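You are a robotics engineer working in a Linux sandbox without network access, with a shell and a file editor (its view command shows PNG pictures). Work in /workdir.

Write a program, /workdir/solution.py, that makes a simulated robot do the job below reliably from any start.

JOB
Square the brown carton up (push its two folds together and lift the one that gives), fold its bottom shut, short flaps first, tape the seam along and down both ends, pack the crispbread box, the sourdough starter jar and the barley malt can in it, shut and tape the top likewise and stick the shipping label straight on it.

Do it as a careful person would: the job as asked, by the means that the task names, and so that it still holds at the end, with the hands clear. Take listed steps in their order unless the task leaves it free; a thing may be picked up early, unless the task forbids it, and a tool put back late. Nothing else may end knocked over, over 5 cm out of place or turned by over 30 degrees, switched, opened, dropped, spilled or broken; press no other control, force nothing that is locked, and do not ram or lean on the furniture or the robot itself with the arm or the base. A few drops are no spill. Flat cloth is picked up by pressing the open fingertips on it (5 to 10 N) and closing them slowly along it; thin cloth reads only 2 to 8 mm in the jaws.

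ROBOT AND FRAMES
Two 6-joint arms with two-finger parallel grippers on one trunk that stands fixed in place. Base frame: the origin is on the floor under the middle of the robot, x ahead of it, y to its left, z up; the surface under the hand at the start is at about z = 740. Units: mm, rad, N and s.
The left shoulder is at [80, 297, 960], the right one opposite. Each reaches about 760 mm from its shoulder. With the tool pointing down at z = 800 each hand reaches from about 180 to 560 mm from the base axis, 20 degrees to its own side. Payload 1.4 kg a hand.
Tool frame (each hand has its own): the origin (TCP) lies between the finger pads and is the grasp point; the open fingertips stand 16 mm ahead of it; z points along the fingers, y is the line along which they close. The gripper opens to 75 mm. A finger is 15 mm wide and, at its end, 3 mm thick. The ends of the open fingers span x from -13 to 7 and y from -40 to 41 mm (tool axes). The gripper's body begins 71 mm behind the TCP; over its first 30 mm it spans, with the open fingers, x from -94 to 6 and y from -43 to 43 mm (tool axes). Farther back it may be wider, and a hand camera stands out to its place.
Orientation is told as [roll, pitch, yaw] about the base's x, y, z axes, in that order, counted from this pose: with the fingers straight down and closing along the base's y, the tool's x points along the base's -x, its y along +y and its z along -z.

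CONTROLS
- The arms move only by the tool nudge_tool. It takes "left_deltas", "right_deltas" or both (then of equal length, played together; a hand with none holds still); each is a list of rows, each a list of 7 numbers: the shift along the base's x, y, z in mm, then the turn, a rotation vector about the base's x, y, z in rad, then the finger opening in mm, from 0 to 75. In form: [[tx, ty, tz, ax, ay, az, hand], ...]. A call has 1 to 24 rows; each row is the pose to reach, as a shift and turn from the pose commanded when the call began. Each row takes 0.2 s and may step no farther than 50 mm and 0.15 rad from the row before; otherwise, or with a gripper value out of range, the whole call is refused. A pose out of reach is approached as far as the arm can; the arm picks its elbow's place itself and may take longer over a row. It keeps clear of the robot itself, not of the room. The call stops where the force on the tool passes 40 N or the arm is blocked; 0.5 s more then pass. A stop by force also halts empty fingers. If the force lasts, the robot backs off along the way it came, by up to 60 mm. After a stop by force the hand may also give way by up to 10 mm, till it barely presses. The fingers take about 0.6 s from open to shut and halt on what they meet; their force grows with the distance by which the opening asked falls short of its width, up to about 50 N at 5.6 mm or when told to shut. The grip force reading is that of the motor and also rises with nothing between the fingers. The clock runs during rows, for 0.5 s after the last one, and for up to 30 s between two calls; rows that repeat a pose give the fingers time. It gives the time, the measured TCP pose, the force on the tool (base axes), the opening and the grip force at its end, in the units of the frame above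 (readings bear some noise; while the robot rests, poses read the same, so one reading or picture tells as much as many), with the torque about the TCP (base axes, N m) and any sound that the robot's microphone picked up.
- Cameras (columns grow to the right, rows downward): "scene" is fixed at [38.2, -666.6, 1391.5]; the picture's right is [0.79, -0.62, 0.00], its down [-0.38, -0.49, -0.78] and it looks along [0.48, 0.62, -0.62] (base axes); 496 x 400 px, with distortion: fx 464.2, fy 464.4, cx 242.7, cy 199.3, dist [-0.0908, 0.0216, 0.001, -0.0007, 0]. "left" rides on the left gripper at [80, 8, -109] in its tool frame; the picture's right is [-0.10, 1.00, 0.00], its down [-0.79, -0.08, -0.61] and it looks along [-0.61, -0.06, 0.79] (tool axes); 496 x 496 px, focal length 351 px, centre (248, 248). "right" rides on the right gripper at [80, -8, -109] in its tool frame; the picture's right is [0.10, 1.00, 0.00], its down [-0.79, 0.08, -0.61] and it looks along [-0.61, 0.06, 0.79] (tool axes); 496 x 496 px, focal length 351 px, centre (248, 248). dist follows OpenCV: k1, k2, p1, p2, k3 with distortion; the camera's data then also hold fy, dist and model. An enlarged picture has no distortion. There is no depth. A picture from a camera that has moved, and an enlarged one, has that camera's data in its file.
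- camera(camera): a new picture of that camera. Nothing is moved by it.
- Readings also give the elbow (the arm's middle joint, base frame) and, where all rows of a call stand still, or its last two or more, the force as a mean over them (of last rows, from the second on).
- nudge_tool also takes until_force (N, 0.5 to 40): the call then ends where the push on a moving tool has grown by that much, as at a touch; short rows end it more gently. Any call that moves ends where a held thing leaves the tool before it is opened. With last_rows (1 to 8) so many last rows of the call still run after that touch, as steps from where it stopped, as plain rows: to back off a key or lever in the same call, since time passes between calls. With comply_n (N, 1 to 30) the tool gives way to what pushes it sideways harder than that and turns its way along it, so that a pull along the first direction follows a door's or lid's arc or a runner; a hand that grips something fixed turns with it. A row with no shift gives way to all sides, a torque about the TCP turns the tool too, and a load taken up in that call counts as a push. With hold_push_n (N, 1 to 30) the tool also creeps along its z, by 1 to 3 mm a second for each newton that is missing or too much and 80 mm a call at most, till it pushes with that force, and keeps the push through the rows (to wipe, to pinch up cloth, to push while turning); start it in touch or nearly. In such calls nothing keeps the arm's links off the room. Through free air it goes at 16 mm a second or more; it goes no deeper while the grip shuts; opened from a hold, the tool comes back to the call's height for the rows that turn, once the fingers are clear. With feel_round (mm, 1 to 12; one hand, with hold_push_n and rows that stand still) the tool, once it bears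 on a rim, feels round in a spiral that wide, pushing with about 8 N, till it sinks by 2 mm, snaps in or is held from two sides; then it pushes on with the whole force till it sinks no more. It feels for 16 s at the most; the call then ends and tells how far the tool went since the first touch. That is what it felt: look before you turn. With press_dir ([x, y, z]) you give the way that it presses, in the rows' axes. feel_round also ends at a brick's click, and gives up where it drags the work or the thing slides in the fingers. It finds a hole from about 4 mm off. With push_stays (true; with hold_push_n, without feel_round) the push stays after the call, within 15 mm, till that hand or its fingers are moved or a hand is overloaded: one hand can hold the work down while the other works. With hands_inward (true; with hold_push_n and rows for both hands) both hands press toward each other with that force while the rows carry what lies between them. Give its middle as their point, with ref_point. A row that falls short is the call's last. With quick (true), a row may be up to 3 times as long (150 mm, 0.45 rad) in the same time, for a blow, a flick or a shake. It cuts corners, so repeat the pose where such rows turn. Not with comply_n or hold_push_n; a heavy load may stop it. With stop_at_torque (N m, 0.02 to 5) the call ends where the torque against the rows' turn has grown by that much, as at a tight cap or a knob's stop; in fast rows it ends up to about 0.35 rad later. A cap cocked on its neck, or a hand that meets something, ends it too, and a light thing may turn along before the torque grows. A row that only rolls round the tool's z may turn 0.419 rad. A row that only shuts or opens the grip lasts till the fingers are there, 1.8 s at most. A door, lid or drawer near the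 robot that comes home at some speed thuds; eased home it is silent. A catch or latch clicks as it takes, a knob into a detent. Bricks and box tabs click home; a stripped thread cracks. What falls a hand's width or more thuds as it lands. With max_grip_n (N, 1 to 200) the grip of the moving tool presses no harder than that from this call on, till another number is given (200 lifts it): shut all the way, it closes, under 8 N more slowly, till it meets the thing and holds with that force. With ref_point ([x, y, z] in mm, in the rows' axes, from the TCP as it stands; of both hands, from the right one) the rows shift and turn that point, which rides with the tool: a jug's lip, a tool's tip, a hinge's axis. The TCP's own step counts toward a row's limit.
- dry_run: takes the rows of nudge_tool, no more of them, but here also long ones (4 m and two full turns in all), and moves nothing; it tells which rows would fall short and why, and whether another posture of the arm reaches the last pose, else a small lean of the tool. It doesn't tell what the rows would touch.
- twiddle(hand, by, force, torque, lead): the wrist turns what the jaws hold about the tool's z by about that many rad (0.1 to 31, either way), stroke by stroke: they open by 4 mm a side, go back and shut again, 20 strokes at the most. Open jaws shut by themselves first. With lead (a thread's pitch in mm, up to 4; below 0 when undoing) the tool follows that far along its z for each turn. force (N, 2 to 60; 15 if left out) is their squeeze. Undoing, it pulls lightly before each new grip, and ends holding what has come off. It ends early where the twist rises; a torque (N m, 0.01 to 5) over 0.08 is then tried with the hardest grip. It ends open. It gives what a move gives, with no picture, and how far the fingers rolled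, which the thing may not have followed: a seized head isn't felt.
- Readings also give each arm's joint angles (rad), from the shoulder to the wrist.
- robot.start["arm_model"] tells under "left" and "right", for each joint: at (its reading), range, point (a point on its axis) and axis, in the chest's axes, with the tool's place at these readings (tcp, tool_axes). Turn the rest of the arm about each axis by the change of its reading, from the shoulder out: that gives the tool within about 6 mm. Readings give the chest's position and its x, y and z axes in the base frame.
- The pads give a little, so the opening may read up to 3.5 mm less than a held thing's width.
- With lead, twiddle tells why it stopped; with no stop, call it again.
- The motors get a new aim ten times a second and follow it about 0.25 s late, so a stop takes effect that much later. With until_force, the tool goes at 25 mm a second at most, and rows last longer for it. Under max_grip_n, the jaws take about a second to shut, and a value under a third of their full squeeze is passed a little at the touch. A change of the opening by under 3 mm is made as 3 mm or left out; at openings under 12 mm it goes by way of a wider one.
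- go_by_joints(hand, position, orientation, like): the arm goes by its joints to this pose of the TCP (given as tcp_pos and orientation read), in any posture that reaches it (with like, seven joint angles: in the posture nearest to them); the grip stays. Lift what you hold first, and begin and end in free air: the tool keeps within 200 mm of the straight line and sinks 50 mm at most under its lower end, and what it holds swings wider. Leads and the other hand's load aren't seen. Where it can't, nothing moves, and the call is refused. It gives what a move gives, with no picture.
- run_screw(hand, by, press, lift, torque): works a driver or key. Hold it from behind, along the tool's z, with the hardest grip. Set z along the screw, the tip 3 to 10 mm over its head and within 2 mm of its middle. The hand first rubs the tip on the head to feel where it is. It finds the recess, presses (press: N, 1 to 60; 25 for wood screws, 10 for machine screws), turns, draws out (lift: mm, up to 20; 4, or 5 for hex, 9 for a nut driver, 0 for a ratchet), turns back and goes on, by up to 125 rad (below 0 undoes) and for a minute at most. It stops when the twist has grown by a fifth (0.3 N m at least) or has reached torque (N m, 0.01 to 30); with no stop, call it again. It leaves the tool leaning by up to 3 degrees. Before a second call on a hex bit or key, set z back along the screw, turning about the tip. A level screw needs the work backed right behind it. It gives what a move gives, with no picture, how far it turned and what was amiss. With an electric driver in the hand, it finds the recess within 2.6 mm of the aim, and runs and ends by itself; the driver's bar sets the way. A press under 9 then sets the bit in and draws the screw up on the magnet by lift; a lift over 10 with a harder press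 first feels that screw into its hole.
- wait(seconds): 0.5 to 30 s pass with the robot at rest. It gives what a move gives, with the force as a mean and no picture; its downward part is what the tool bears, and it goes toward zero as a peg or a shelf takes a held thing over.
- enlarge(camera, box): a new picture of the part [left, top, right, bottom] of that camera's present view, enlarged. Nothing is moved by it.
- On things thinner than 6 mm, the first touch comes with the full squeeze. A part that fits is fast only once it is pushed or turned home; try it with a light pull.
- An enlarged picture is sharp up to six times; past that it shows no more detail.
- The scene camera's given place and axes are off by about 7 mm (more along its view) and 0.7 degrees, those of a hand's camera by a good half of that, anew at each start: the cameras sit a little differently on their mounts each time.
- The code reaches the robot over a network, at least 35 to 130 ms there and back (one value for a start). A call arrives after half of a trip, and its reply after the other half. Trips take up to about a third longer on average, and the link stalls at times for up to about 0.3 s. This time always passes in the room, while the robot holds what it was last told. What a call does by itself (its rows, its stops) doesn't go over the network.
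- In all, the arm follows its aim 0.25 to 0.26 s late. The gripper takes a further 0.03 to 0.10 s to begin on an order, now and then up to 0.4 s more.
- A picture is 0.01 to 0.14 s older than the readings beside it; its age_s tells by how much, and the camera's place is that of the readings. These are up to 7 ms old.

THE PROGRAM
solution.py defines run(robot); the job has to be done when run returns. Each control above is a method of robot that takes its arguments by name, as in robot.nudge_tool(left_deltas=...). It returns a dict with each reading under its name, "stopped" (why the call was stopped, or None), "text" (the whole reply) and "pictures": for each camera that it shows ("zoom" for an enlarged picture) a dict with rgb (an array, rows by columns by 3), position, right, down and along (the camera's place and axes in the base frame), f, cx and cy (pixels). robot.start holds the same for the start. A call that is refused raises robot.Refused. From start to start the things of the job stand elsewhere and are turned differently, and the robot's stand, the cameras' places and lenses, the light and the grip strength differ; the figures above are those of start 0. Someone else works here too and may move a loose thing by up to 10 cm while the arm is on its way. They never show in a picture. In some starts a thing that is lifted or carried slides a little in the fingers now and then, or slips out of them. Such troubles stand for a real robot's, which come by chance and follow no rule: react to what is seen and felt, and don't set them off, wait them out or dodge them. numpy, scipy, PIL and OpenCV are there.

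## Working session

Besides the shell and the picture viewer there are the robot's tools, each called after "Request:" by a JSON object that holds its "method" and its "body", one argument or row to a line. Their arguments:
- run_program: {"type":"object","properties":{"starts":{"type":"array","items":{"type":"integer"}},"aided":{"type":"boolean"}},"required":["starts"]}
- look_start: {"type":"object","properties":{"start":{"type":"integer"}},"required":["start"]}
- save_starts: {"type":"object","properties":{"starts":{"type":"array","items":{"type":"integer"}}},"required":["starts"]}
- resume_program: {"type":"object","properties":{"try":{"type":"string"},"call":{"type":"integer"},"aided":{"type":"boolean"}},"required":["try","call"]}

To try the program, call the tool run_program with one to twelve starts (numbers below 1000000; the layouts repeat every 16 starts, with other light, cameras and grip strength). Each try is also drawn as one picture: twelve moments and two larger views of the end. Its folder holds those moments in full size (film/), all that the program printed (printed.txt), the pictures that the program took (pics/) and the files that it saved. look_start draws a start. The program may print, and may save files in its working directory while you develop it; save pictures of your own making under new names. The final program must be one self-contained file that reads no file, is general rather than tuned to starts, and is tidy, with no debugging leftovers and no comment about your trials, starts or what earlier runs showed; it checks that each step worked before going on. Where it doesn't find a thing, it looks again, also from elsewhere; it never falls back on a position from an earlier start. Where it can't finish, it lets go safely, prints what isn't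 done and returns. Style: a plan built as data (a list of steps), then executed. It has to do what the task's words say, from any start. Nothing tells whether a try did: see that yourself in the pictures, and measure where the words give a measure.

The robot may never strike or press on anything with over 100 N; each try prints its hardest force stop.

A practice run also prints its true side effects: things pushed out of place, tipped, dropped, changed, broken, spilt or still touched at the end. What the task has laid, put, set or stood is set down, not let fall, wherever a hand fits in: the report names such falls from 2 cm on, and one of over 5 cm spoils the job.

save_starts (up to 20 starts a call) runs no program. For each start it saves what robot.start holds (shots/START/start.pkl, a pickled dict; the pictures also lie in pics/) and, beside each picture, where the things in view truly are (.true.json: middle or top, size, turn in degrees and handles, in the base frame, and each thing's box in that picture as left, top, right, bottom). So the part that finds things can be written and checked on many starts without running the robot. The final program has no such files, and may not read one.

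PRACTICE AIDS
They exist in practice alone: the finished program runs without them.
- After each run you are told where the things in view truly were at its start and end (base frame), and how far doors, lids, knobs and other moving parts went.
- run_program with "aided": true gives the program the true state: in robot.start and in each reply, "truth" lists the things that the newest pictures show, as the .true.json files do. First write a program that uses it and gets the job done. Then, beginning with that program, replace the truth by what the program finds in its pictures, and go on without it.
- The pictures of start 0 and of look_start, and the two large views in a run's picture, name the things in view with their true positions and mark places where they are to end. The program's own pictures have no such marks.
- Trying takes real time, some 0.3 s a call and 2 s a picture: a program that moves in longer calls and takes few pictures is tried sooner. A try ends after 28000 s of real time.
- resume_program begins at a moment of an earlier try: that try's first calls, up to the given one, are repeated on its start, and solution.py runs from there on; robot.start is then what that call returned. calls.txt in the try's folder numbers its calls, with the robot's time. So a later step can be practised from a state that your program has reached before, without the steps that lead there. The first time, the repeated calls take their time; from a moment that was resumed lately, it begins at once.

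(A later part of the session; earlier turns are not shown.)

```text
truly, parts that move: brown carton front bottom flap turns from 90 (shut) to 0 (open) degrees: 0 at the start, -1.5 to 90.5 on the way, 90 at the end; brown carton left bottom flap turns from 90 (shut) to 0 (open) degrees: 0 at the start, 0 to 172 on the way, 91.7 at the end; brown carton back bottom flap turns from 90 (shut) to 0 (open) degrees: 0 at the start, -1.5 to 90.5 on the way, 90 at the end; brown carton right bottom flap turns from 90 (shut) to 0 (open) degrees: -0 at the start, -0 to 172 on the way, 89.7 at the end; brown carton left wall turns from 90 (shut) to 0 (open) degrees: 2 at the start, 2 to 135 on the way, 87.5 at the end; brown carton back wall turns from 90 (shut) to 0 (open) degrees: 178 at the start, 45 to 178 on the way, 92.5 at the end; brown carton left top flap turns from 90 (shut) to 0 (open) degrees: 0 at the start, 0 to 172 on the way, 94.1 at the end; brown carton front top flap turns from 90 (shut) to 0 (open) degrees: 0 at the start, -3.2 to 90.4 on the way, 90.2 at the end
The carton is packed, taped and labelled.

start 103: the program ran to its end; ended at 1063 s after 591 calls; force stops 0; side effects: none; picture: runs/106_start103/film.png
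truly, at the start (base frame, mm): brown carton middle [449.0, 8.0, 742.0], turned -75.0 degrees; crispbread box middle [383.0, 222.0, 773.0], turned -56.0 degrees; brown carton inside top [406.0, -4.0, 818.0], turned -75.0 degrees; sourdough starter jar middle [379.0, -444.0, 776.0], turned -20.0 degrees; barley malt can middle [421.0, -314.0, 775.0], turned 77.0 degrees; shipping label middle [620.0, 209.0, 815.0], turned -93.0 degrees; brown carton back bottom flap middle [402.0, -160.0, 751.0], turned to 0.0 degrees (shut 90.0, open 0.0); brown carton left bottom flap middle [358.0, 20.0, 748.0], turned to 0.0 degrees (shut 90.0, open 0.0); brown carton front bottom flap middle [364.0, -15.0, 742.0], turned to 0.0 degrees (shut 90.0, open 0.0); brown carton left wall middle [440.0, 42.0, 748.0], turned to 2.0 degrees (shut 90.0, open 0.0); brown carton back wall middle [488.0, -137.0, 751.0], turned to 178.0 degrees (shut 90.0, open 0.0); brown carton right wall middle [497.0, -171.0, 744.0], turned to 2.0 degrees (shut 90.0, open 0.0); brown carton left top flap middle [523.0, 63.0, 748.0], turned to 0.0 degrees (shut 90.0, open 0.0); brown carton front top flap middle [535.0, 30.0, 742.0], turned to 0.0 degrees (shut 90.0, open 0.0); brown carton back top flap middle [574.0, -115.0, 751.0], turned to 0.0 degrees (shut 90.0, open 0.0); label feeder middle [646.0, 208.0, 777.0], turned -93.0 degrees
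truly, at the end (base frame, mm): brown carton middle [411.0, 98.0, 792.0], turned 32.0 degrees; shipping label middle [440.0, 65.0, 845.0], turned -57.0 degrees; bakery door lever middle [188.0, 536.0, 1021.0], turned to -0.0 degrees (shut 0.0, open 40.0); brown carton front top flap middle [432.0, 66.0, 843.0], turned to 90.2 degrees (shut 90.0, open 0.0); brown carton left wall middle [360.0, -25.0, 792.0], turned to 87.5 degrees (shut 90.0, open 0.0); brown carton left top flap middle [392.0, -3.0, 836.0], turned to 94.3 degrees (shut 90.0, open 0.0); bakery door middle [-100.0, 536.0, 999.0], turned to 0.0 degrees (shut 0.0, open 100.0); brown carton right top flap middle [518.0, 73.0, 839.0], turned to 89.9 degrees (shut 90.0, open 0.0); brown carton back top flap middle [478.0, 4.0, 843.0], turned to 90.0 degrees (shut 90.0, open 0.0); brown carton right wall middle [549.0, 95.0, 792.0], turned to 87.5 degrees (shut 90.0, open 0.0); brown carton back wall middle [498.0, -28.0, 792.0], turned to 92.5 degrees (shut 90.0, open 0.0)
truly, parts that move: brown carton back bottom flap turns from 90 (shut) to 0 (open) degrees: 0 at the start, -1.5 to 90.4 on the way, 90 at the end; brown carton left bottom flap turns from 90 (shut) to 0 (open) degrees: 0 at the start, 0 to 172 on the way, 91.5 at the end; brown carton front bottom flap turns from 90 (shut) to 0 (open) degrees: 0 at the start, -1.5 to 90.5 on the way, 90 at the end; brown carton left wall turns from 90 (shut) to 0 (open) degrees: 2 at the start, 2 to 135 on the way, 87.5 at the end; brown carton back wall turns from 90 (shut) to 0 (open) degrees: 178 at the start, 45 to 178 on the way, 92.5 at the end; brown carton right wall turns from 90 (shut) to 0 (open) degrees: 2 at the start, 2 to 135 on the way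, 87.5 at the end; brown carton left top flap turns from 90 (shut) to 0 (open) degrees: 0 at the start, 0 to 172 on the way, 94.3 at the end; brown carton front top flap turns from 90 (shut) to 0 (open) degrees: 0 at the start, -0.7 to 90.4 on the way, 90.2 at the end
Could not stand the carton upright: the carton has not gone over.
The carton is packed, taped and labelled.

start 104: the program did not end by itself; ended at 51 s after 29 calls; force stops 0; side effects: none; picture: runs/106_start104/film.png
truly, at the start (base frame, mm): brown carton middle [409.0, 92.0, 742.0], turned -50.0 degrees; crispbread box middle [342.0, 338.0, 773.0], turned -52.0 degrees; brown carton inside top [375.0, 63.0, 818.0], turned -50.0 degrees; sourdough starter jar middle [450.0, -228.0, 776.0], turned -179.0 degrees; barley malt can middle [320.0, -235.0, 775.0], turned -104.0 degrees; shipping label middle [503.0, 473.0, 815.0], turned -58.0 degrees; brown carton left bottom flap middle [321.0, 64.0, 748.0], turned to 0.0 degrees (shut 90.0, open 0.0); brown carton front bottom flap middle [341.0, 35.0, 742.0], turned to 0.0 degrees (shut 90.0, open 0.0); brown carton left wall middle [387.0, 119.0, 748.0], turned to 2.0 degrees (shut 90.0, open 0.0); brown carton left top flap middle [452.0, 173.0, 748.0], turned to 0.0 degrees (shut 90.0, open 0.0); brown carton back bottom flap middle [436.0, -81.0, 751.0], turned to 0.0 degrees (shut 90.0, open 0.0); brown carton front top flap middle [477.0, 148.0, 742.0], turned to 0.0 degrees (shut 90.0, open 0.0); brown carton right bottom flap middle [462.0, -105.0, 744.0], turned to -0.0 degrees (shut 90.0, open 0.0); brown carton back wall middle [505.0, -24.0, 751.0], turned to 178.0 degrees (shut 90.0, open 0.0); label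 feeder middle [525.0, 487.0, 777.0], turned -58.0 degrees; brown carton back top flap middle [573.0, 33.0, 751.0], turned to 0.0 degrees (shut 90.0, open 0.0)
truly, at the end (base frame, mm): brown carton middle [409.0, 92.0, 742.0], turned -50.0 degrees; crispbread box middle [342.0, 338.0, 773.0], turned -52.0 degrees; sourdough starter jar middle [450.0, -228.0, 776.0], turned -179.0 degrees; barley malt can middle [320.0, -235.0, 775.0], turned -104.0 degrees; shipping label middle [503.0, 473.0, 815.0], turned -58.0 degrees; brown carton left wall middle [387.0, 119.0, 748.0], turned to 2.0 degrees (shut 90.0, open 0.0); brown carton left top flap middle [452.0, 173.0, 748.0], turned to 0.0 degrees (shut 90.0, open 0.0); brown carton left bottom flap middle [321.0, 64.0, 748.0], turned to 0.0 degrees (shut 90.0, open 0.0); brown carton front top flap middle [477.0, 148.0, 742.0], turned to 0.0 degrees (shut 90.0, open 0.0); bakery door lever middle [139.0, 686.0, 1021.0], turned to -0.0 degrees (shut 0.0, open 40.0); brown carton front bottom flap middle [341.0, 35.0, 742.0], turned to 0.0 degrees (shut 90.0, open 0.0); brown carton back bottom flap middle [436.0, -81.0, 751.0], turned to 0.0 degrees (shut 90.0, open 0.0); brown carton right bottom flap middle [462.0, -105.0, 744.0], turned to -0.0 degrees (shut 90.0, open 0.0); label feeder middle [525.0, 487.0, 777.0], turned -58.0 degrees
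truly, parts that move: brown carton left bottom flap turns from 90 (shut) to 0 (open) degrees: 0 at the start, 0 to 0 on the way, 0 at the end; brown carton front bottom flap turns from 90 (shut) to 0 (open) degrees: 0 at the start, 0 to 0 on the way, 0 at the end; brown carton left wall turns from 90 (shut) to 0 (open) degrees: 2 at the start, 2 to 2 on the way, 2 at the end; brown carton left top flap turns from 90 (shut) to 0 (open) degrees: 0 at the start, 0 to 0 on the way, 0 at the end; brown carton back bottom flap turns from 90 (shut) to 0 (open) degrees: 0 at the start, 0 to 0 on the way, 0 at the end; brown carton front top flap turns from 90 (shut) to 0 (open) degrees: 0 at the start, 0 to 0 on the way, 0 at the end; brown carton right bottom flap turns from 90 (shut) to 0 (open) degrees: -0 at the start, -0 to -0 on the way, -0 at the end; brown carton back wall turns from 90 (shut) to 0 (open) degrees: 178 at the start, 178 to 178 on the way, 178 at the end

start 107: the program ran to its end; ended at 998 s after 566 calls; force stops 0; side effects: none; picture: runs/106_start107/film.png
truly, at the start (base frame, mm): brown carton middle [469.0, 126.0, 742.0], turned -26.0 degrees; crispbread box middle [379.0, 398.0, 773.0], turned -132.0 degrees; brown carton inside top [449.0, 86.0, 818.0], turned -26.0 degrees; sourdough starter jar middle [426.0, -380.0, 776.0], turned -8.0 degrees; barley malt can middle [475.0, -271.0, 775.0], turned -49.0 degrees; shipping label middle [526.0, 392.0, 815.0], turned -113.0 degrees; bakery door lever middle [188.0, 636.0, 1021.0], turned to -0.0 degrees (shut 0.0, open 40.0); bakery door middle [-100.0, 636.0, 999.0], turned to 0.0 degrees (shut 0.0, open 100.0); label feeder middle [550.0, 382.0, 777.0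], turned -113.0 degrees; brown carton left top flap middle [475.0, 217.0, 748.0], turned to 0.0 degrees (shut 90.0, open 0.0)
truly, at the end (base frame, mm): brown carton middle [411.0, 97.0, 792.0], turned 32.0 degrees; shipping label middle [439.0, 64.0, 845.0], turned -58.0 degrees; bakery door lever middle [188.0, 636.0, 1021.0], turned to -0.0 degrees (shut 0.0, open 40.0); brown carton front top flap middle [431.0, 65.0, 843.0], turned to 90.2 degrees (shut 90.0, open 0.0); brown carton left wall middle [359.0, -25.0, 792.0], turned to 87.5 degrees (shut 90.0, open 0.0); label feeder middle [550.0, 382.0, 777.0], turned -113.0 degrees; brown carton left top flap middle [391.0, -4.0, 837.0], turned to 93.4 degrees (shut 90.0, open 0.0); brown carton right top flap middle [518.0, 71.0, 839.0], turned to 89.9 degrees (shut 90.0, open 0.0); brown carton back top flap middle [478.0, 2.0, 843.0], turned to 90.0 degrees (shut 90.0, open 0.0); brown carton right wall middle [550.0, 92.0, 792.0], turned to 87.5 degrees (shut 90.0, open 0.0); brown carton back wall middle [498.0, -30.0, 792.0], turned to 92.5 degrees (shut 90.0, open 0.0)
truly, parts that move: bakery door lever turns from 0 (shut) to 40 (open) degrees: -0 at the start, -0 to -0 on the way, -0 at the end; bakery door turns from 0 (shut) to 100 (open) degrees: 0 at the start, 0 to 0 on the way, 0 at the end; brown carton left top flap turns from 90 (shut) to 0 (open) degrees: 0 at the start, 0 to 172 on the way, 93.4 at the end; brown carton left wall turns from 90 (shut) to 0 (open) degrees: 2 at the start, 2 to 135 on the way, 87.5 at the end; brown carton front top flap turns from 90 (shut) to 0 (open) degrees: 0 at the start, -3.1 to 90.3 on the way, 90.2 at the end; brown carton left bottom flap turns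 from 90 (shut) to 0 (open) degrees: 0 at the start, 0 to 172 on the way, 90.6 at the end; brown carton front bottom flap turns from 90 (shut) to 0 (open) degrees: 0.1 at the start, -0.1 to 90.4 on the way, 90 at the end; brown carton back top flap turns from 90 (shut) to 0 (open) degrees: 0 at the start, -0.3 to 90.3 on the way, 90 at the end
The carton is packed, taped and labelled.

start 108: the program crashed; ended at 617 s after 362 calls; force stops 0; side effects: none; picture: runs/106_start108/film.png
truly, at the start (base frame, mm): crispbread box middle [448.0, 308.0, 773.0], turned -41.0 degrees; brown carton inside top [501.0, 40.0, 818.0], turned -156.0 degrees; sourdough starter jar middle [349.0, -284.0, 776.0], turned -136.0 degrees; barley malt can middle [321.0, -429.0, 775.0], turned 161.0 degrees; shipping label middle [580.0, 315.0, 815.0], turned -95.0 degrees; brown carton right wall middle [349.0, -75.0, 744.0], turned to 2.0 degrees (shut 90.0, open 0.0); brown carton back wall middle [382.0, -61.0, 751.0], turned to 178.0 degrees (shut 90.0, open 0.0); brown carton right top flap middle [384.0, -153.0, 744.0], turned to -0.0 degrees (shut 90.0, open 0.0); brown carton back top flap middle [417.0, -142.0, 751.0], turned to 0.0 degrees (shut 90.0, open 0.0); brown carton right bottom flap middle [316.0, 3.0, 744.0], turned to -0.0 degrees (shut 90.0, open 0.0); brown carton back bottom flap middle [346.0, 21.0, 751.0], turned to 0.0 degrees (shut 90.0, open 0.0); brown carton front bottom flap middle [484.0, 81.0, 742.0], turned to 0.0 degrees (shut 90.0, open 0.0); brown carton front top flap middle [555.0, -82.0, 742.0], turned to 0.0 degrees (shut 90.0, open 0.0); brown carton left bottom flap middle [517.0, 91.0, 748.0], turned to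 0.0 degrees (shut 90.0, open 0.0); brown carton left wall middle [551.0, 13.0, 748.0], turned to 2.0 degrees (shut 90.0, open 0.0); brown carton left top flap middle [585.0, -65.0, 748.0], turned to 0.0 degrees (shut 90.0, open 0.0)
truly, at the end (base frame, mm): brown carton middle [411.0, 97.0, 866.0], turned -149.0 degrees; crispbread box middle [403.0, 340.0, 773.0], turned 6.0 degrees; brown carton inside top [450.0, 32.0, 911.0], turned -149.0 degrees; sourdough starter jar middle [291.0, -310.0, 776.0], turned -136.0 degrees; barley malt can middle [290.0, -429.0, 775.0], turned 161.0 degrees; shipping label middle [580.0, 315.0, 815.0], turned -95.0 degrees; bakery door lever middle [139.0, 536.0, 1021.0], turned to -0.0 degrees (shut 0.0, open 40.0); brown carton front bottom flap middle [431.0, 65.0, 917.0], turned to 90.4 degrees (shut 90.0, open 0.0); brown carton right wall middle [352.0, -28.0, 866.0], turned to 87.4 degrees (shut 90.0, open 0.0); brown carton front top flap middle [412.0, 97.0, 778.0], turned to 1.4 degrees (shut 90.0, open 0.0); brown carton right bottom flap middle [385.0, -9.0, 910.0], turned to 94.8 degrees (shut 90.0, open 0.0); brown carton right top flap middle [352.0, -27.0, 782.0], turned to -0.0 degrees (shut 90.0, open 0.0); brown carton back wall middle [484.0, -38.0, 866.0], turned to 92.6 degrees (shut 90.0, open 0.0); brown carton back bottom flap middle [465.0, -5.0, 917.0], turned to 90.4 degrees (shut 90.0, open 0.0); brown carton left wall middle [544.0, 87.0, 866.0], turned to 87.4 degrees (shut 90.0, open 0.0); label feeder middle [606.0, 313.0, 777.0], turned -95.0 degrees
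truly, parts that move: brown carton right wall turns from 90 (shut) to 0 (open) degrees: 2 at the start, 2 to 135 on the way, 87.4 at the end; brown carton back wall turns from 90 (shut) to 0 (open) degrees: 178 at the start, 45 to 178 on the way, 92.6 at the end; brown carton right top flap turns from 90 (shut) to 0 (open) degrees: -0 at the start, -0.1 to -0 on the way, -0 at the end; brown carton back top flap turns from 90 (shut) to 0 (open) degrees: 0 at the start, -0.1 to 4.6 on the way, 0.7 at the end; brown carton right bottom flap turns from 90 (shut) to 0 (open) degrees: -0 at the start, -0.1 to 172 on the way, 94.8 at the end; brown carton back bottom flap turns from 90 (shut) to 0 (open) degrees: 0 at the start, -1.5 to 90.5 on the way, 90.4 at the end; brown carton front bottom flap turns from 90 (shut) to 0 (open) degrees: 0 at the start, -1.5 to 90.5 on the way, 90.4 at the end; brown carton front top flap turns from 90 (shut) to 0 (open) degrees: 0 at the start, -2.3 to 2 on the way, 1.4 at the end
Could not put the tape gun back after the bottom: stopped in row 18 (right hand): the held thing left the tool.
Could not put the tape gun back after the bottom: the tape gun is not to be seen.
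Could not put the tape gun back after the bottom: the tape gun is not to be seen.
Could not put the tape gun back after the bottom: the tape gun is not to be seen.
Traceback (most recent call last):
  File "solution.py", line 2495, in run
    action(bench)
    ~~~~~~^^^^^^^
  File "solution.py", line 2097, in put_gun_back
    if not bench.held and astray(leeway):
                          ~~~~~~^^^^^^^^
  File "solution.py", line 2089, in astray
    shift, angle = bench.things[GUN.name].pose.gap_to(home)
                   ~~~~~~~~~~~~^^^^^^^^^^
KeyError: 'tape gun'

start 109: the program ran to its end; ended at 665 s after 404 calls; force stops 0; side effects: none; picture: runs/106_start109/film.png
truly, at the start (base frame, mm): brown carton middle [389.0, 123.0, 742.0], turned -76.0 degrees; crispbread box middle [330.0, 316.0, 773.0], turned 159.0 degrees; brown carton inside top [346.0, 112.0, 818.0], turned -76.0 degrees; sourdough starter jar middle [301.0, -286.0, 776.0], turned -79.0 degrees; barley malt can middle [341.0, -203.0, 775.0], turned -29.0 degrees; shipping label middle [489.0, 364.0, 815.0], turned -119.0 degrees; brown carton back bottom flap middle [339.0, -44.0, 751.0], turned to 0.0 degrees (shut 90.0, open 0.0); brown carton left bottom flap middle [298.0, 137.0, 748.0], turned to 0.0 degrees (shut 90.0, open 0.0); brown carton left wall middle [380.0, 157.0, 748.0], turned to 2.0 degrees (shut 90.0, open 0.0); brown carton back wall middle [425.0, -22.0, 751.0], turned to 178.0 degrees (shut 90.0, open 0.0); brown carton front bottom flap middle [303.0, 102.0, 742.0], turned to 0.0 degrees (shut 90.0, open 0.0); brown carton left top flap middle [463.0, 178.0, 748.0], turned to 0.0 degrees (shut 90.0, open 0.0); label feeder middle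 [512.0, 352.0, 777.0], turned -119.0 degrees; brown carton front top flap middle [475.0, 145.0, 742.0], turned to 0.0 degrees (shut 90.0, open 0.0); brown carton back top flap middle [511.0, 0.0, 751.0], turned to 0.0 degrees (shut 90.0, open 0.0); bakery door lever middle [89.0, 636.0, 1021.0], turned to -0.0 degrees (shut 0.0, open 40.0)
truly, at the end (base frame, mm): brown carton middle [412.0, 97.0, 792.0], turned 31.0 degrees; crispbread box middle [297.0, 372.0, 773.0], turned -163.0 degrees; sourdough starter jar middle [247.0, -294.0, 776.0], turned -79.0 degrees; barley malt can middle [366.0, -357.0, 775.0], turned -29.0 degrees; shipping label middle [489.0, 364.0, 815.0], turned -119.0 degrees; brown carton front top flap middle [412.0, 97.0, 881.0], turned to 0.7 degrees (shut 90.0, open 0.0); label feeder middle [512.0, 352.0, 777.0], turned -119.0 degrees; brown carton left top flap middle [360.0, -25.0, 877.0], turned to 1.0 degrees (shut 90.0, open 0.0); bakery door lever middle [89.0, 636.0, 1021.0], turned to -0.0 degrees (shut 0.0, open 40.0); brown carton left wall middle [359.0, -25.0, 792.0], turned to 87.4 degrees (shut 90.0, open 0.0); brown carton front bottom flap middle [432.0, 65.0, 742.0], turned to 90.3 degrees (shut 90.0, open 0.0); brown carton right top flap middle [550.0, 92.0, 877.0], turned to -0.0 degrees (shut 90.0, open 0.0); brown carton back top flap middle [497.0, -29.0, 881.0], turned to 1.5 degrees (shut 90.0, open 0.0); red tape gun middle [582.0, -302.0, 769.0], turned -8.0 degrees; brown carton right wall middle [550.0, 92.0, 792.0], turned to 87.4 degrees (shut 90.0, open 0.0); brown carton back wall middle [498.0, -30.0, 792.0], turned to 92.6 degrees (shut 90.0, open 0.0)
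truly, parts that move: brown carton back bottom flap turns from 90 (shut) to 0 (open) degrees: 0 at the start, -1.5 to 90.5 on the way, 90.3 at the end; brown carton left bottom flap turns from 90 (shut) to 0 (open) degrees: 0 at the start, 0 to 172 on the way, 93.6 at the end; brown carton left wall turns from 90 (shut) to 0 (open) degrees: 2 at the start, 2 to 135 on the way, 87.4 at the end; brown carton back wall turns from 90 (shut) to 0 (open) degrees: 178 at the start, 45 to 178 on the way, 92.6 at the end; brown carton front bottom flap turns from 90 (shut) to 0 (open) degrees: 0 at the start, -1.5 to 90.5 on the way, 90.3 at the end; brown carton left top flap turns from 90 (shut) to 0 (open) degrees: 0 at the start, 0 to 1.6 on the way, 1 at the end; brown carton front top flap turns from 90 (shut) to 0 (open) degrees: 0 at the start, -2.8 to 1.8 on the way, 0.7 at the end; brown carton back top flap turns from 90 (shut) to 0 (open) degrees: 0 at the start, -0.2 to 5 on the way, 1.5 at the end
Could not pack the jar: the arms cannot go that way.
Could not pack the jar: the arms cannot go that way.
Could not pack the jar: the arms cannot go that way.
Could not pack the jar: the arms cannot go that way.
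Not done: pack the jar; pack the can; pack the crispbread; fold the top flaps; fetch the tape gun for the top; tape the top; put the tape gun back after the top; check the tape on the top; lay the label on the carton; press the label down; clear the hands

start 110: the program ran to its end; ended at 843 s after 453 calls; force stops 0; side effects: none; picture: runs/106_start110/film.png
truly, at the start (base frame, mm): brown carton middle [458.0, -85.0, 742.0], turned -20.0 degrees; crispbread box middle [396.0, 181.0, 773.0], turned -168.0 degrees; brown carton inside top [443.0, -127.0, 818.0], turned -20.0 degrees; sourdough starter jar middle [423.0, -490.0, 776.0], turned -91.0 degrees; barley malt can middle [426.0, -266.0, 775.0], turned 50.0 degrees; shipping label middle [610.0, 327.0, 815.0], turned -98.0 degrees; brown carton left bottom flap middle [396.0, -153.0, 748.0], turned to 0.0 degrees (shut 90.0, open 0.0); brown carton front bottom flap middle [428.0, -168.0, 742.0], turned to 0.0 degrees (shut 90.0, open 0.0); brown carton left top flap middle [454.0, 7.0, 748.0], turned to 0.0 degrees (shut 90.0, open 0.0); brown carton left wall middle [425.0, -73.0, 748.0], turned to 2.0 degrees (shut 90.0, open 0.0); brown carton front top flap middle [488.0, -1.0, 742.0], turned to 0.0 degrees (shut 90.0, open 0.0); brown carton back bottom flap middle [569.0, -219.0, 751.0], turned to 0.0 degrees (shut 90.0, open 0.0); brown carton back wall middle [599.0, -136.0, 751.0], turned to 178.0 degrees (shut 90.0, open 0.0); brown carton back top flap middle [629.0, -52.0, 751.0], turned to 0.0 degrees (shut 90.0, open 0.0)
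truly, at the end (base frame, mm): brown carton middle [410.0, 106.0, 792.0], turned 34.0 degrees; crispbread box middle [391.0, 335.0, 773.0], turned -173.0 degrees; sourdough starter jar middle [505.0, 105.0, 783.0], turned -16.0 degrees; barley malt can middle [334.0, -337.0, 775.0], turned 49.0 degrees; shipping label middle [610.0, 327.0, 815.0], turned -98.0 degrees; bakery door lever middle [189.0, 536.0, 1021.0], turned to -0.0 degrees (shut 0.0, open 40.0); brown carton front top flap middle [410.0, 105.0, 881.0], turned to 0.3 degrees (shut 90.0, open 0.0); brown carton left top flap middle [364.0, -18.0, 877.0], turned to 1.1 degrees (shut 90.0, open 0.0); brown carton left wall middle [363.0, -19.0, 792.0], turned to 87.4 degrees (shut 90.0, open 0.0); brown carton front bottom flap middle [432.0, 74.0, 742.0], turned to 90.3 degrees (shut 90.0, open 0.0); brown carton right top flap middle [549.0, 107.0, 877.0], turned to -1.5 degrees (shut 90.0, open 0.0); bakery door middle [-100.0, 536.0, 999.0], turned to 0.0 degrees (shut 0.0, open 100.0); brown carton back top flap middle [502.0, -18.0, 881.0], turned to -0.3 degrees (shut 90.0, open 0.0); brown carton right wall middle [549.0, 106.0, 792.0], turned to 87.4 degrees (shut 90.0, open 0.0); brown carton right bottom flap middle [518.0, 84.0, 746.0], turned to 90.0 degrees (shut 90.0, open 0.0); brown carton back wall middle [502.0, -18.0, 792.0], turned to 92.6 degrees (shut 90.0, open 0.0)
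truly, parts that move: brown carton left bottom flap turns from 90 (shut) to 0 (open) degrees: 0 at the start, -0.1 to 172 on the way, 99.3 at the end; brown carton front bottom flap turns from 90 (shut) to 0 (open) degrees: 0 at the start, -1 to 90.6 on the way, 90.3 at the end; brown carton left top flap turns from 90 (shut) to 0 (open) degrees: 0 at the start, -0.1 to 1.5 on the way, 1.1 at the end; brown carton left wall turns from 90 (shut) to 0 (open) degrees: 2 at the start, 2 to 135 on the way, 87.4 at the end; brown carton front top flap turns from 90 (shut) to 0 (open) degrees: 0 at the start, -1.6 to 2 on the way, 0.3 at the end; brown carton back bottom flap turns from 90 (shut) to 0 (open) degrees: 0 at the start, -0.7 to 90.7 on the way, 90.2 at the end; brown carton back wall turns from 90 (shut) to 0 (open) degrees: 178 at the start, 45 to 178 on the way, 92.6 at the end; brown carton back top flap turns from 90 (shut) to 0 (open) degrees: 0 at the start, -0.9 to 3.8 on the way, -0.3 at the end
Could not pack the can: the barley malt can does not go in.
Could not pack the can: the barley malt can does not go in.
Could not pack the can: the barley malt can does not go in.
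Could not pack the can: the barley malt can does not go in.
Not done: pack the can; pack the crispbread; fold the top flaps; fetch the tape gun for the top; tape the top; put the tape gun back after the top; check the tape on the top; lay the label on the carton; press the label down; clear the hands
```

```bash
cd /workdir; for s in 101 104; do ls runs/106_start$s; cat runs/106_start$s/printed.txt; tail -3 runs/106_start$s/calls.txt; done; dmesg 2>/dev/null | tail -10; free -m
```

```text
calls.txt
film
film.png
pics
printed.txt
solution.py
27 47.8 s enlarge
28 48.5 s enlarge
29 49.5 s enlarge
calls.txt
film
film.png
pics
printed.txt
solution.py
27 50.0 s enlarge
28 50.6 s enlarge
29 51.3 s enlarge
               total        used        free      shared  buff/cache   available
Mem:            3984         357        3536          13         326        3627
Swap:              0           0           0
```

```bash
cd /workdir && cat src/30_vision.py
```

```text
# ---------------------------------------------------------------- pictures

FINGER = np.vstack([box_corners((-12, -2, 15), (7, 6, 19)), box_corners((-30, -2, -56), (8, 25, -50)),
                    box_corners((-82, -2, -71), (8, 30, -66))])


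def band(inner, outer):
    """A filter that takes the mean between two radii, on a grid of 10 mm."""
    radius = np.hypot(*np.mgrid[-110:111:10, -110:111:10])
    inside = (inner <= radius) & (radius < outer)
    return inside / inside.sum()


RING = band(45, 68) - 0.7 * band(0, 30) - 0.4 * band(85, 110)


def ramp(values, none, full):
    return np.clip((values - none) / (full - none), 0, 1)


def sample(image, uv, outside=0.0):
    """Values of a picture at places (..., 2)."""
    flat = (uv.reshape(-1, 2) - 0.5).astype(np.float32)
    flat = np.pad(flat, ((0, 256 - len(flat) % 256), (0, 0))).reshape(-1, 256, 2)
    values = cv2.remap(image, flat, None, cv2.INTER_LINEAR, borderValue=outside)
    return values.reshape(-1, *image.shape[2:])[:uv.size // 2].reshape(uv.shape[:-1] + image.shape[2:])


class View:
    """A picture, with the state of the arms when it was taken."""

    def __init__(self, arms, camera, picture, whites):
        self.camera = camera
        self.rgb = cv2.GaussianBlur(np.asarray(picture['rgb'], np.float32), (0, 0), 0.7) + 4
        self.size = vec(*self.rgb.shape[1::-1])
        self.focal, self.centre = picture['f'], vec(picture['cx'], picture['cy'])
        left, _, right = np.linalg.svd(np.column_stack([picture[k] for k in ('right', 'down', 'along')]))
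        self.told = Pose(picture['position'], left @ right)
        self.joints = {hand: arms.bent_joints(hand) for hand in HANDS}
        self.gaps = {hand: arms.opening(hand) for hand in HANDS}
        self.shake = np.zeros(6) + 1e-6
        if camera in HANDS:
            self.told = arms.reading(camera).inv() * self.told
            self.shake = vec(0.7, 0.7, 0.7, 0.002, 0.002, 0.002) * (1 + norm(arms.goal[camera].force) / 3)
        self.whites, self.maps, self.brightness = whites, {}, None
        self.add_white(self.eye(arms.errors))

    def add_white(self, eye):
        """The table's colour, where enough of it shows, goes to this camera's list."""
        spots = np.array([(x, y, TABLE) for x in range(330, 640, 8) for y in range(-420, 420, 8)])
        colours = sample(self.rgb, self.pixels(eye, spots)[0], math.nan)
        colours = colours[np.isfinite(colours[:, 0]) & (colours[:, 1] > 70)]
        if len(colours) > 150:
            blue = colours[:, 2]
            white = np.median(colours[(blue >= np.percentile(blue, 65)) & (blue <= np.percentile(blue, 90))], 0)
            if white[0] < 1.55 * white[2]:
                self.whites.setdefault(self.camera, []).append(white)
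                self.brightness = white[1]

    def eye(self, errors):
        """The camera's true pose."""
        own = errors[ERROR_SLOT[self.camera]]
        if self.camera == 'scene':
            return displaced(self.told, own)
        return true_tool(self.camera, self.joints[self.camera], errors) * displaced(self.told, own[12:])

    def eye_by_errors(self, errors):
        """How the camera shifts and turns with each unknown error."""
        change = np.zeros((6, len(errors)))
        if self.camera == 'scene':
            change[:, ERROR_SLOT['scene']] = np.eye(6)
        else:
            q = self.joints[self.camera] + errors[ERROR_SLOT[self.camera]][:6]
            place, by_foot = footing(self.camera, errors).inv()(self.eye(errors).p), np.eye(6)
            by_foot[:3, 3:] = -skew(place - FOOT[self.camera])
            change[:, ERROR_SLOT[self.camera]] = np.hstack(
                [jacobian(self.camera, q, place), by_foot, np.kron(np.eye(2), tool_at(self.camera, q).R)])
        return change

    def pixels(self, eye, points):
        seen = eye.inv()(points)
        return self.centre + self.focal * seen[..., :2] / np.maximum(seen[..., 2:], 1.0), seen[..., 2]

    def colour(self, kind):
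        """For each pixel, how much it looks like that kind of surface (0 to 1)."""
        if not self.maps:
            white = np.median(self.whites.get(self.camera, [vec(205, 192, 174)]), 0)
            white = white * (self.brightness or white[1]) / white[1]
            red, green, blue = np.moveaxis(np.log(self.rgb / white).astype(np.float32), 2, 0)
            u, v, light = red - green, green - blue, np.exp(green)
            warm, off = (0.48 * u + 0.875 * v) / 0.33, np.abs(0.875 * u - 0.48 * v)
            plain = ramp(np.hypot(u, v), 0.24, 0.14)
            self.maps = {
                'card': ramp(warm, 0.15, 0.9) * ramp(off, 0.25, 0.15) * ramp(light, 0.08, 0.16),
                'orange': ramp(warm, 0.7, 1.9) * ramp(off, 0.4, 0.25),
                'red': ramp(u - 0.5 * v, 0.12, 0.65),
                'green': ramp(-u, 0.06, 0.33) * ramp(v, -0.08, 0.0),
                'blue': ramp(-v - 0.3 * u, 0.12, 0.4),
                'dark': plain * ramp(light, 0.7, 0.45),
                'pale': ramp(light, 0.45, 0.85) * ramp(np.hypot(u, v), 0.26, 0.12),
                'light': light}
        return self.maps[kind]

    def hidden(self, errors, depth, screens=()):
        """1 where the robot or a screen (the corners of a convex part) may stand in front of something at that depth."""
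        eye, mask = self.eye(errors), np.zeros(self.rgb.shape[:2], np.float32)
        for corners in screens:
            uv, far = self.pixels(eye, corners)
            if far.min() > 20 and far.mean() < depth:
                cv2.fillConvexPoly(mask, cv2.convexHull(uv.astype(np.int32)), 1.0)
        for hand in HANDS:
            if hand == self.camera:
                mask[int(0.73 * len(mask)):] = 1
                for side in (1, -1):
                    finger = (FINGER + self.gaps[hand] / 2 * Y) * (1, side, 1)
                    uv = self.pixels(eye, true_tool(hand, self.joints[hand], errors)(finger))[0]
                    cv2.fillConvexPoly(mask, cv2.convexHull(uv.astype(np.int32)), 1.0)
            else:
                q = self.joints[hand] + errors[ERROR_SLOT[hand]][:6]
                middles, radii = arm_balls(hand, q, hand_balls(hand, self.gaps[hand]))
                for uv, far, radius in zip(*self.pixels(eye, footing(hand, errors)(middles)), radii):
                    if radius < far < depth + 100:
                        cv2.circle(mask, tuple(int(k) for k in uv), int(self.focal * (radius + 3) / far), 1.0, -1)
        return mask


class Outline:
    """Spots along the outline of convex parts in a view: each lies on the edge between two corners.

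    A 'blank' part only hides the outline of others; a 'pale' one is drawn on top of them.
    """

    def __init__(self, view, eye, parts, spacing):
        corners = np.vstack([corners for _, corners in parts])
        uv, depth = view.pixels(eye, corners)
        cover = np.zeros(view.rgb.shape[:2], np.float32)
        spots, first = [np.zeros((0, 6))], 0
        for number, (kind, own) in enumerate(parts):
            index, first = np.arange(first, first + len(own)), first + len(own)
            if (depth[index].max() if kind == 'blank' else depth[index].min()) < 20:
                continue
            ring = index[cv2.convexHull(uv[index].astype(np.float32), returnPoints=False)[:, 0]]
            cv2.fillConvexPoly(cover, np.round(16 * (uv[ring] - 0.5)).astype(np.int32), 1.0, shift=4)
            if kind == 'blank':
                continue
            sides = uv[np.roll(ring, -1)] - uv[ring]
            lengths = np.linalg.norm(sides, axis=1) + 1e-9
            along = np.arange(spacing / 2, lengths.sum(), spacing)
            side = np.searchsorted(np.cumsum(lengths), along)
            share = 1 - (np.cumsum(lengths)[side] - along) / lengths[side]
            outward = sides[side, ::-1] * (1, -1) / lengths[side, None]
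            spots.append(np.column_stack([ring[side], np.roll(ring, -1)[side], share, outward, 0 * side + number]))
        spots = np.vstack(spots)
        start, end, share = spots[:, 0].astype(int), spots[:, 1].astype(int), spots[:, 2]
        self.uv = uv[start] + share[:, None] * (uv[end] - uv[start])
        kinds = np.array([kind for kind, _ in parts])[spots[:, 5].astype(int)]
        covered = np.maximum(*(sample(cover, self.uv + k * spots[:, 3:5]) for k in (2.0, 4.0)))
        keep = (covered < 0.3) | (kinds == 'pale')
        share = share * depth[start] / (share * depth[start] + (1 - share) * depth[end])
        self.start, self.end, self.share, self.uv = start[keep], end[keep], share[keep, None], self.uv[keep]
        self.outward, self.kinds, self.depth = spots[keep, 3:5], kinds[keep], float(np.mean(depth))

    def points(self, corners):
        return corners[self.start] + self.share * (corners[self.end] - corners[self.start])

    def measure(self, view, hidden, reach):
        """Where the colour ends along each spot's normal: the pixel, whether it was found, whether it could be."""
        width = max(6, int(reach))
        offsets = np.arange(-2 * math.ceil(reach) - width, 2 * math.ceil(reach) + width + 1) / 2
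        places = self.uv[:, None] + offsets[:, None] * self.outward[:, None]
        profile = np.zeros(places.shape[:2])
        for kind in set(self.kinds):
            profile[self.kinds == kind] = sample(view.colour(kind), places[self.kinds == kind])
        sums = [np.cumsum(values, 1) for values in (profile, sample(hidden, places, 1.0))]
        inner, outer = sums[0][:, width:-width] - sums[0][:, :-2 * width], sums[0][:, 2 * width:] - sums[0][:, width:-width]
        blind = sums[1][:, 2 * width:] - sums[1][:, :-2 * width] > 0.5
        middles = offsets[width:-width] + 0.25
        step = (inner - outer) / width
        best = np.argmax(np.where(blind, -1, step) - 0.15 * np.abs(middles) / reach, 1)
        rows, at = np.arange(len(best)), np.clip(best, 1, len(middles) - 2)
        before, here, after = (step[rows, at + k] for k in (-1, 0, 1))
        found = (here > 0.4) & ~blind[rows, at] & (at == best)
        fine = np.clip(0.25 * (after - before) / np.maximum(2 * here - before - after, 1e-3), -0.5, 0.5)
        return self.uv + (middles[at] + fine)[:, None] * self.outward, found, ~blind[:, len(middles) // 2] | found


class Eyes:
    """Finds things by their outlines, and learns the arms' and cameras' errors while it does."""

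    def __init__(self, arms, things):
        self.arms, self.things = arms, things
        self.scene = {k: v for k, v in arms.robot.start['pictures']['scene'].items() if k != 'rgb'}
        self.frame = arms.robot.start['pictures']['scene']['rgb'].shape[1::-1]
        self.whites = {}

    def hand_view(self, hand):
        return View(self.arms, hand, self.arms.call('camera', camera=hand)['pictures'][hand], self.whites)

    def scene_view(self, point, width):
        """The scene camera's view of a patch that wide round a point."""
        seen = [np.dot(point - vec(*self.scene['position']), self.scene[k]) for k in ('right', 'down', 'along')]
        size = np.minimum(self.scene['f'] * width / seen[2], self.frame)
        middle = vec(self.scene['cx'], self.scene['cy']) + self.scene['f'] * vec(*seen[:2]) / seen[2]
        corner = np.clip(middle - size / 2, 0, self.frame - size)
        reply = self.arms.call('enlarge', camera='scene', box=[int(k) for k in (*corner, *(corner + size))])
        return View(self.arms, 'scene', reply['pictures']['zoom'], self.whites)

    def screens(self, thing):
        """The parts of other things that are high enough to hide some of this one."""
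        lowest = min(corners[:, 2].min() for _, corners in thing.parts())
        return [corners for other in self.things.values() if other.name != thing.name
                for _, corners in other.parts() if corners[:, 2].max() > lowest + 15]

    def patches(self, thing, views, taken):
        """The thing moved to the places where most of its colour shows, outside the taken blocks."""
        (kind, corners), framing = thing.parts()[0], 'pale' in dict(thing.parts())
        height = corners[:, 2].max() if framing else corners[:, 2].mean()
        grid = np.array([[(x, y, height) for y in range(-620, 621, 10)] for x in range(220, 860, 10)])
        shade = np.nan_to_num(self.shade(views, grid, kind))
        for other in taken:
            shade *= off_block(grid[..., None, :], 0, *other) > 10
        shade = cv2.filter2D(shade, -1, RING) if framing else cv2.GaussianBlur(shade, (0, 0), min(6.0, thing.girth / 120))
        for _ in range(4):
            place = grid[np.unravel_index(np.argmax(shade), shade.shape)]
            shade[np.linalg.norm(grid - place, axis=-1) < 90] = -1
            yield thing.moved(Pose(level(place, thing.pose.p[2]), thing.pose.R))

    def search(self, thing, views, span, turns, step):
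        """The thing shifted over the table and turned to where its outline fits best."""
        ticks = np.arange(-span, span + 1, step)
        shifts = np.array([(x, y, 0.0) for x in ticks for y in ticks])
        scores = np.zeros((len(turns), len(shifts)))
        for view in views:
            eye, soft = view.eye(self.arms.errors), {}
            depth = float(view.pixels(eye, thing.pose.p)[1])
            if depth < 60:
                continue
            width = max(2.0, 0.8 * step * view.focal / depth)
            shown = 1 - view.hidden(self.arms.errors, depth, self.screens(thing))
            for row, angle in zip(scores, turns):
                parts = thing.moved(thing.pose.turned(Z, angle)).parts()
                outline = Outline(view, eye, parts, max(width, thing.girth / 70 * view.focal / depth))
                uv = view.pixels(eye, shifts[:, None] + outline.points(np.vstack([c for _, c in parts])))[0]
                for kind in set(outline.kinds):
                    if kind not in soft:
                        soft[kind] = cv2.GaussianBlur((view.colour(kind) - 0.5) * shown, (0, 0), width / 2)
                    own = outline.kinds == kind
                    inner, outer = (sample(soft[kind], uv[:, own] + k * width * outline.outward[own]) for k in (-1, 1))
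                    row += np.minimum(inner, -outer).clip(-0.15, None).sum(1) / len(own)
        angle, shift = np.unravel_index(np.argmax(scores), scores.shape)
        return thing.moved(thing.pose.turned(Z, turns[angle]).shifted(shifts[shift]))

    def fit(self, thing, views, reaches=(12, 8, 5, 3, 2), learn=True):
        """The thing as it fits the views best, or None where too little of its outline is borne out."""
        own, known = len(thing.spread), len(self.arms.errors)
        x = np.zeros(own + known + 6 * len(views))
        prior = np.diag(np.concatenate([thing.spread, np.ones(known)] + [view.shake for view in views]) ** -2.0)
        prior[own:own + known, own:own + known] = np.linalg.inv(self.arms.doubt)
        hidden = {}

        def corners_at(values):
            return np.vstack([corners for _, corners in thing.varied(values).parts()])

        for reach in reaches:
            errors, corners = self.arms.errors + x[own:own + known], corners_at(x[:own])
            parts = thing.varied(x[:own]).parts()
            by_own = np.stack([(corners_at(x[:own] + 0.01 * e) - corners) / 0.01 for e in np.eye(own)], -1)
            sights, could = [], 0
            for number, view in enumerate(views):
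                slot = slice(own + known + 6 * number, own + known + 6 * number + 6)
                eye = view.eye(errors)
                eye = Pose(eye.p + x[slot][:3], from_rotvec(x[slot][3:]) @ eye.R)
                outline = Outline(view, eye, parts, 5.0)
                if not len(outline.uv) or outline.depth < 60:
                    continue
                if number not in hidden:
                    hidden[number] = view.hidden(errors, outline.depth, self.screens(thing))
                scale = view.focal / outline.depth
                pixels, found, visible = outline.measure(view, hidden[number], max(2.0, reach * scale))
                points = outline.points(corners)
                uv, depth = view.pixels(eye, points)
                slant = np.sum((uv - view.centre) * outline.outward, 1) / view.focal
                pull = np.column_stack([outline.outward, -slant]) @ eye.R.T * (view.focal / depth[:, None])
                by_eye = np.hstack([-pull, np.cross(pull, points - eye.p)])
                rows = np.zeros((len(uv), len(x)))
                moves = by_own[outline.start] + outline.share[..., None] * (by_own[outline.end] - by_own[outline.start])
                rows[:, :own] = np.einsum('nk,nkp->np', pull, moves)
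                rows[:, own:own + known], rows[:, slot] = by_eye @ view.eye_by_errors(errors), by_eye
                noise = max(0.7, 0.6 * scale, reach * scale / 4)
                sights.append(np.column_stack([rows, np.sum((pixels - uv) * outline.outward, 1)])[found] / noise)
                could += visible.sum()
            sights = np.vstack(sights + [np.zeros((0, len(x) + 1))])
            rows, misses, change = sights[:, :-1], sights[:, -1], np.zeros(len(x))
            for softness in (9, 4, 2, 1.5, 1.5):
                weights = 0.15 / (1 + (misses - rows @ change) ** 2 / softness)
                knowledge = prior + rows.T @ (weights[:, None] * rows)
                change = np.linalg.solve(knowledge, rows.T @ (weights * misses) - prior @ x)
            x += change
        borne_out = np.sum(np.abs(misses - rows @ change) < 2.5)
        doubt = np.linalg.inv(knowledge)
        fitted = thing.varied(x[:own])
        fitted.match, fitted.support, fitted.doubt = borne_out / max(could, 1), borne_out, np.sqrt(np.diag(doubt)[:own])
        if borne_out < min(20, thing.girth / 18) or fitted.match < thing.least_match:
            return None
        if learn:
            self.arms.errors = self.arms.errors + x[own:own + known]
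            self.arms.doubt = doubt[own:own + known, own:own + known] + np.diag((0.01 * ERROR_SIZE) ** 2)
        return fitted

    def shade(self, views, points, kind):
        """How much each point looks like that kind of surface, as a mean over the views that show it."""
        total, count = np.zeros(points.shape[:-1]), np.zeros(points.shape[:-1])
        for view in views:
            eye = view.eye(self.arms.errors)
            uv, depth = view.pixels(eye, points)
            shown = (depth > 60) & (sample(view.hidden(self.arms.errors, depth.mean()), uv, 1.0) < 0.5)
            total, count = total + shown * sample(view.colour(kind), uv), count + shown
        return np.where(count > 0, total / np.maximum(count, 1), math.nan)
```

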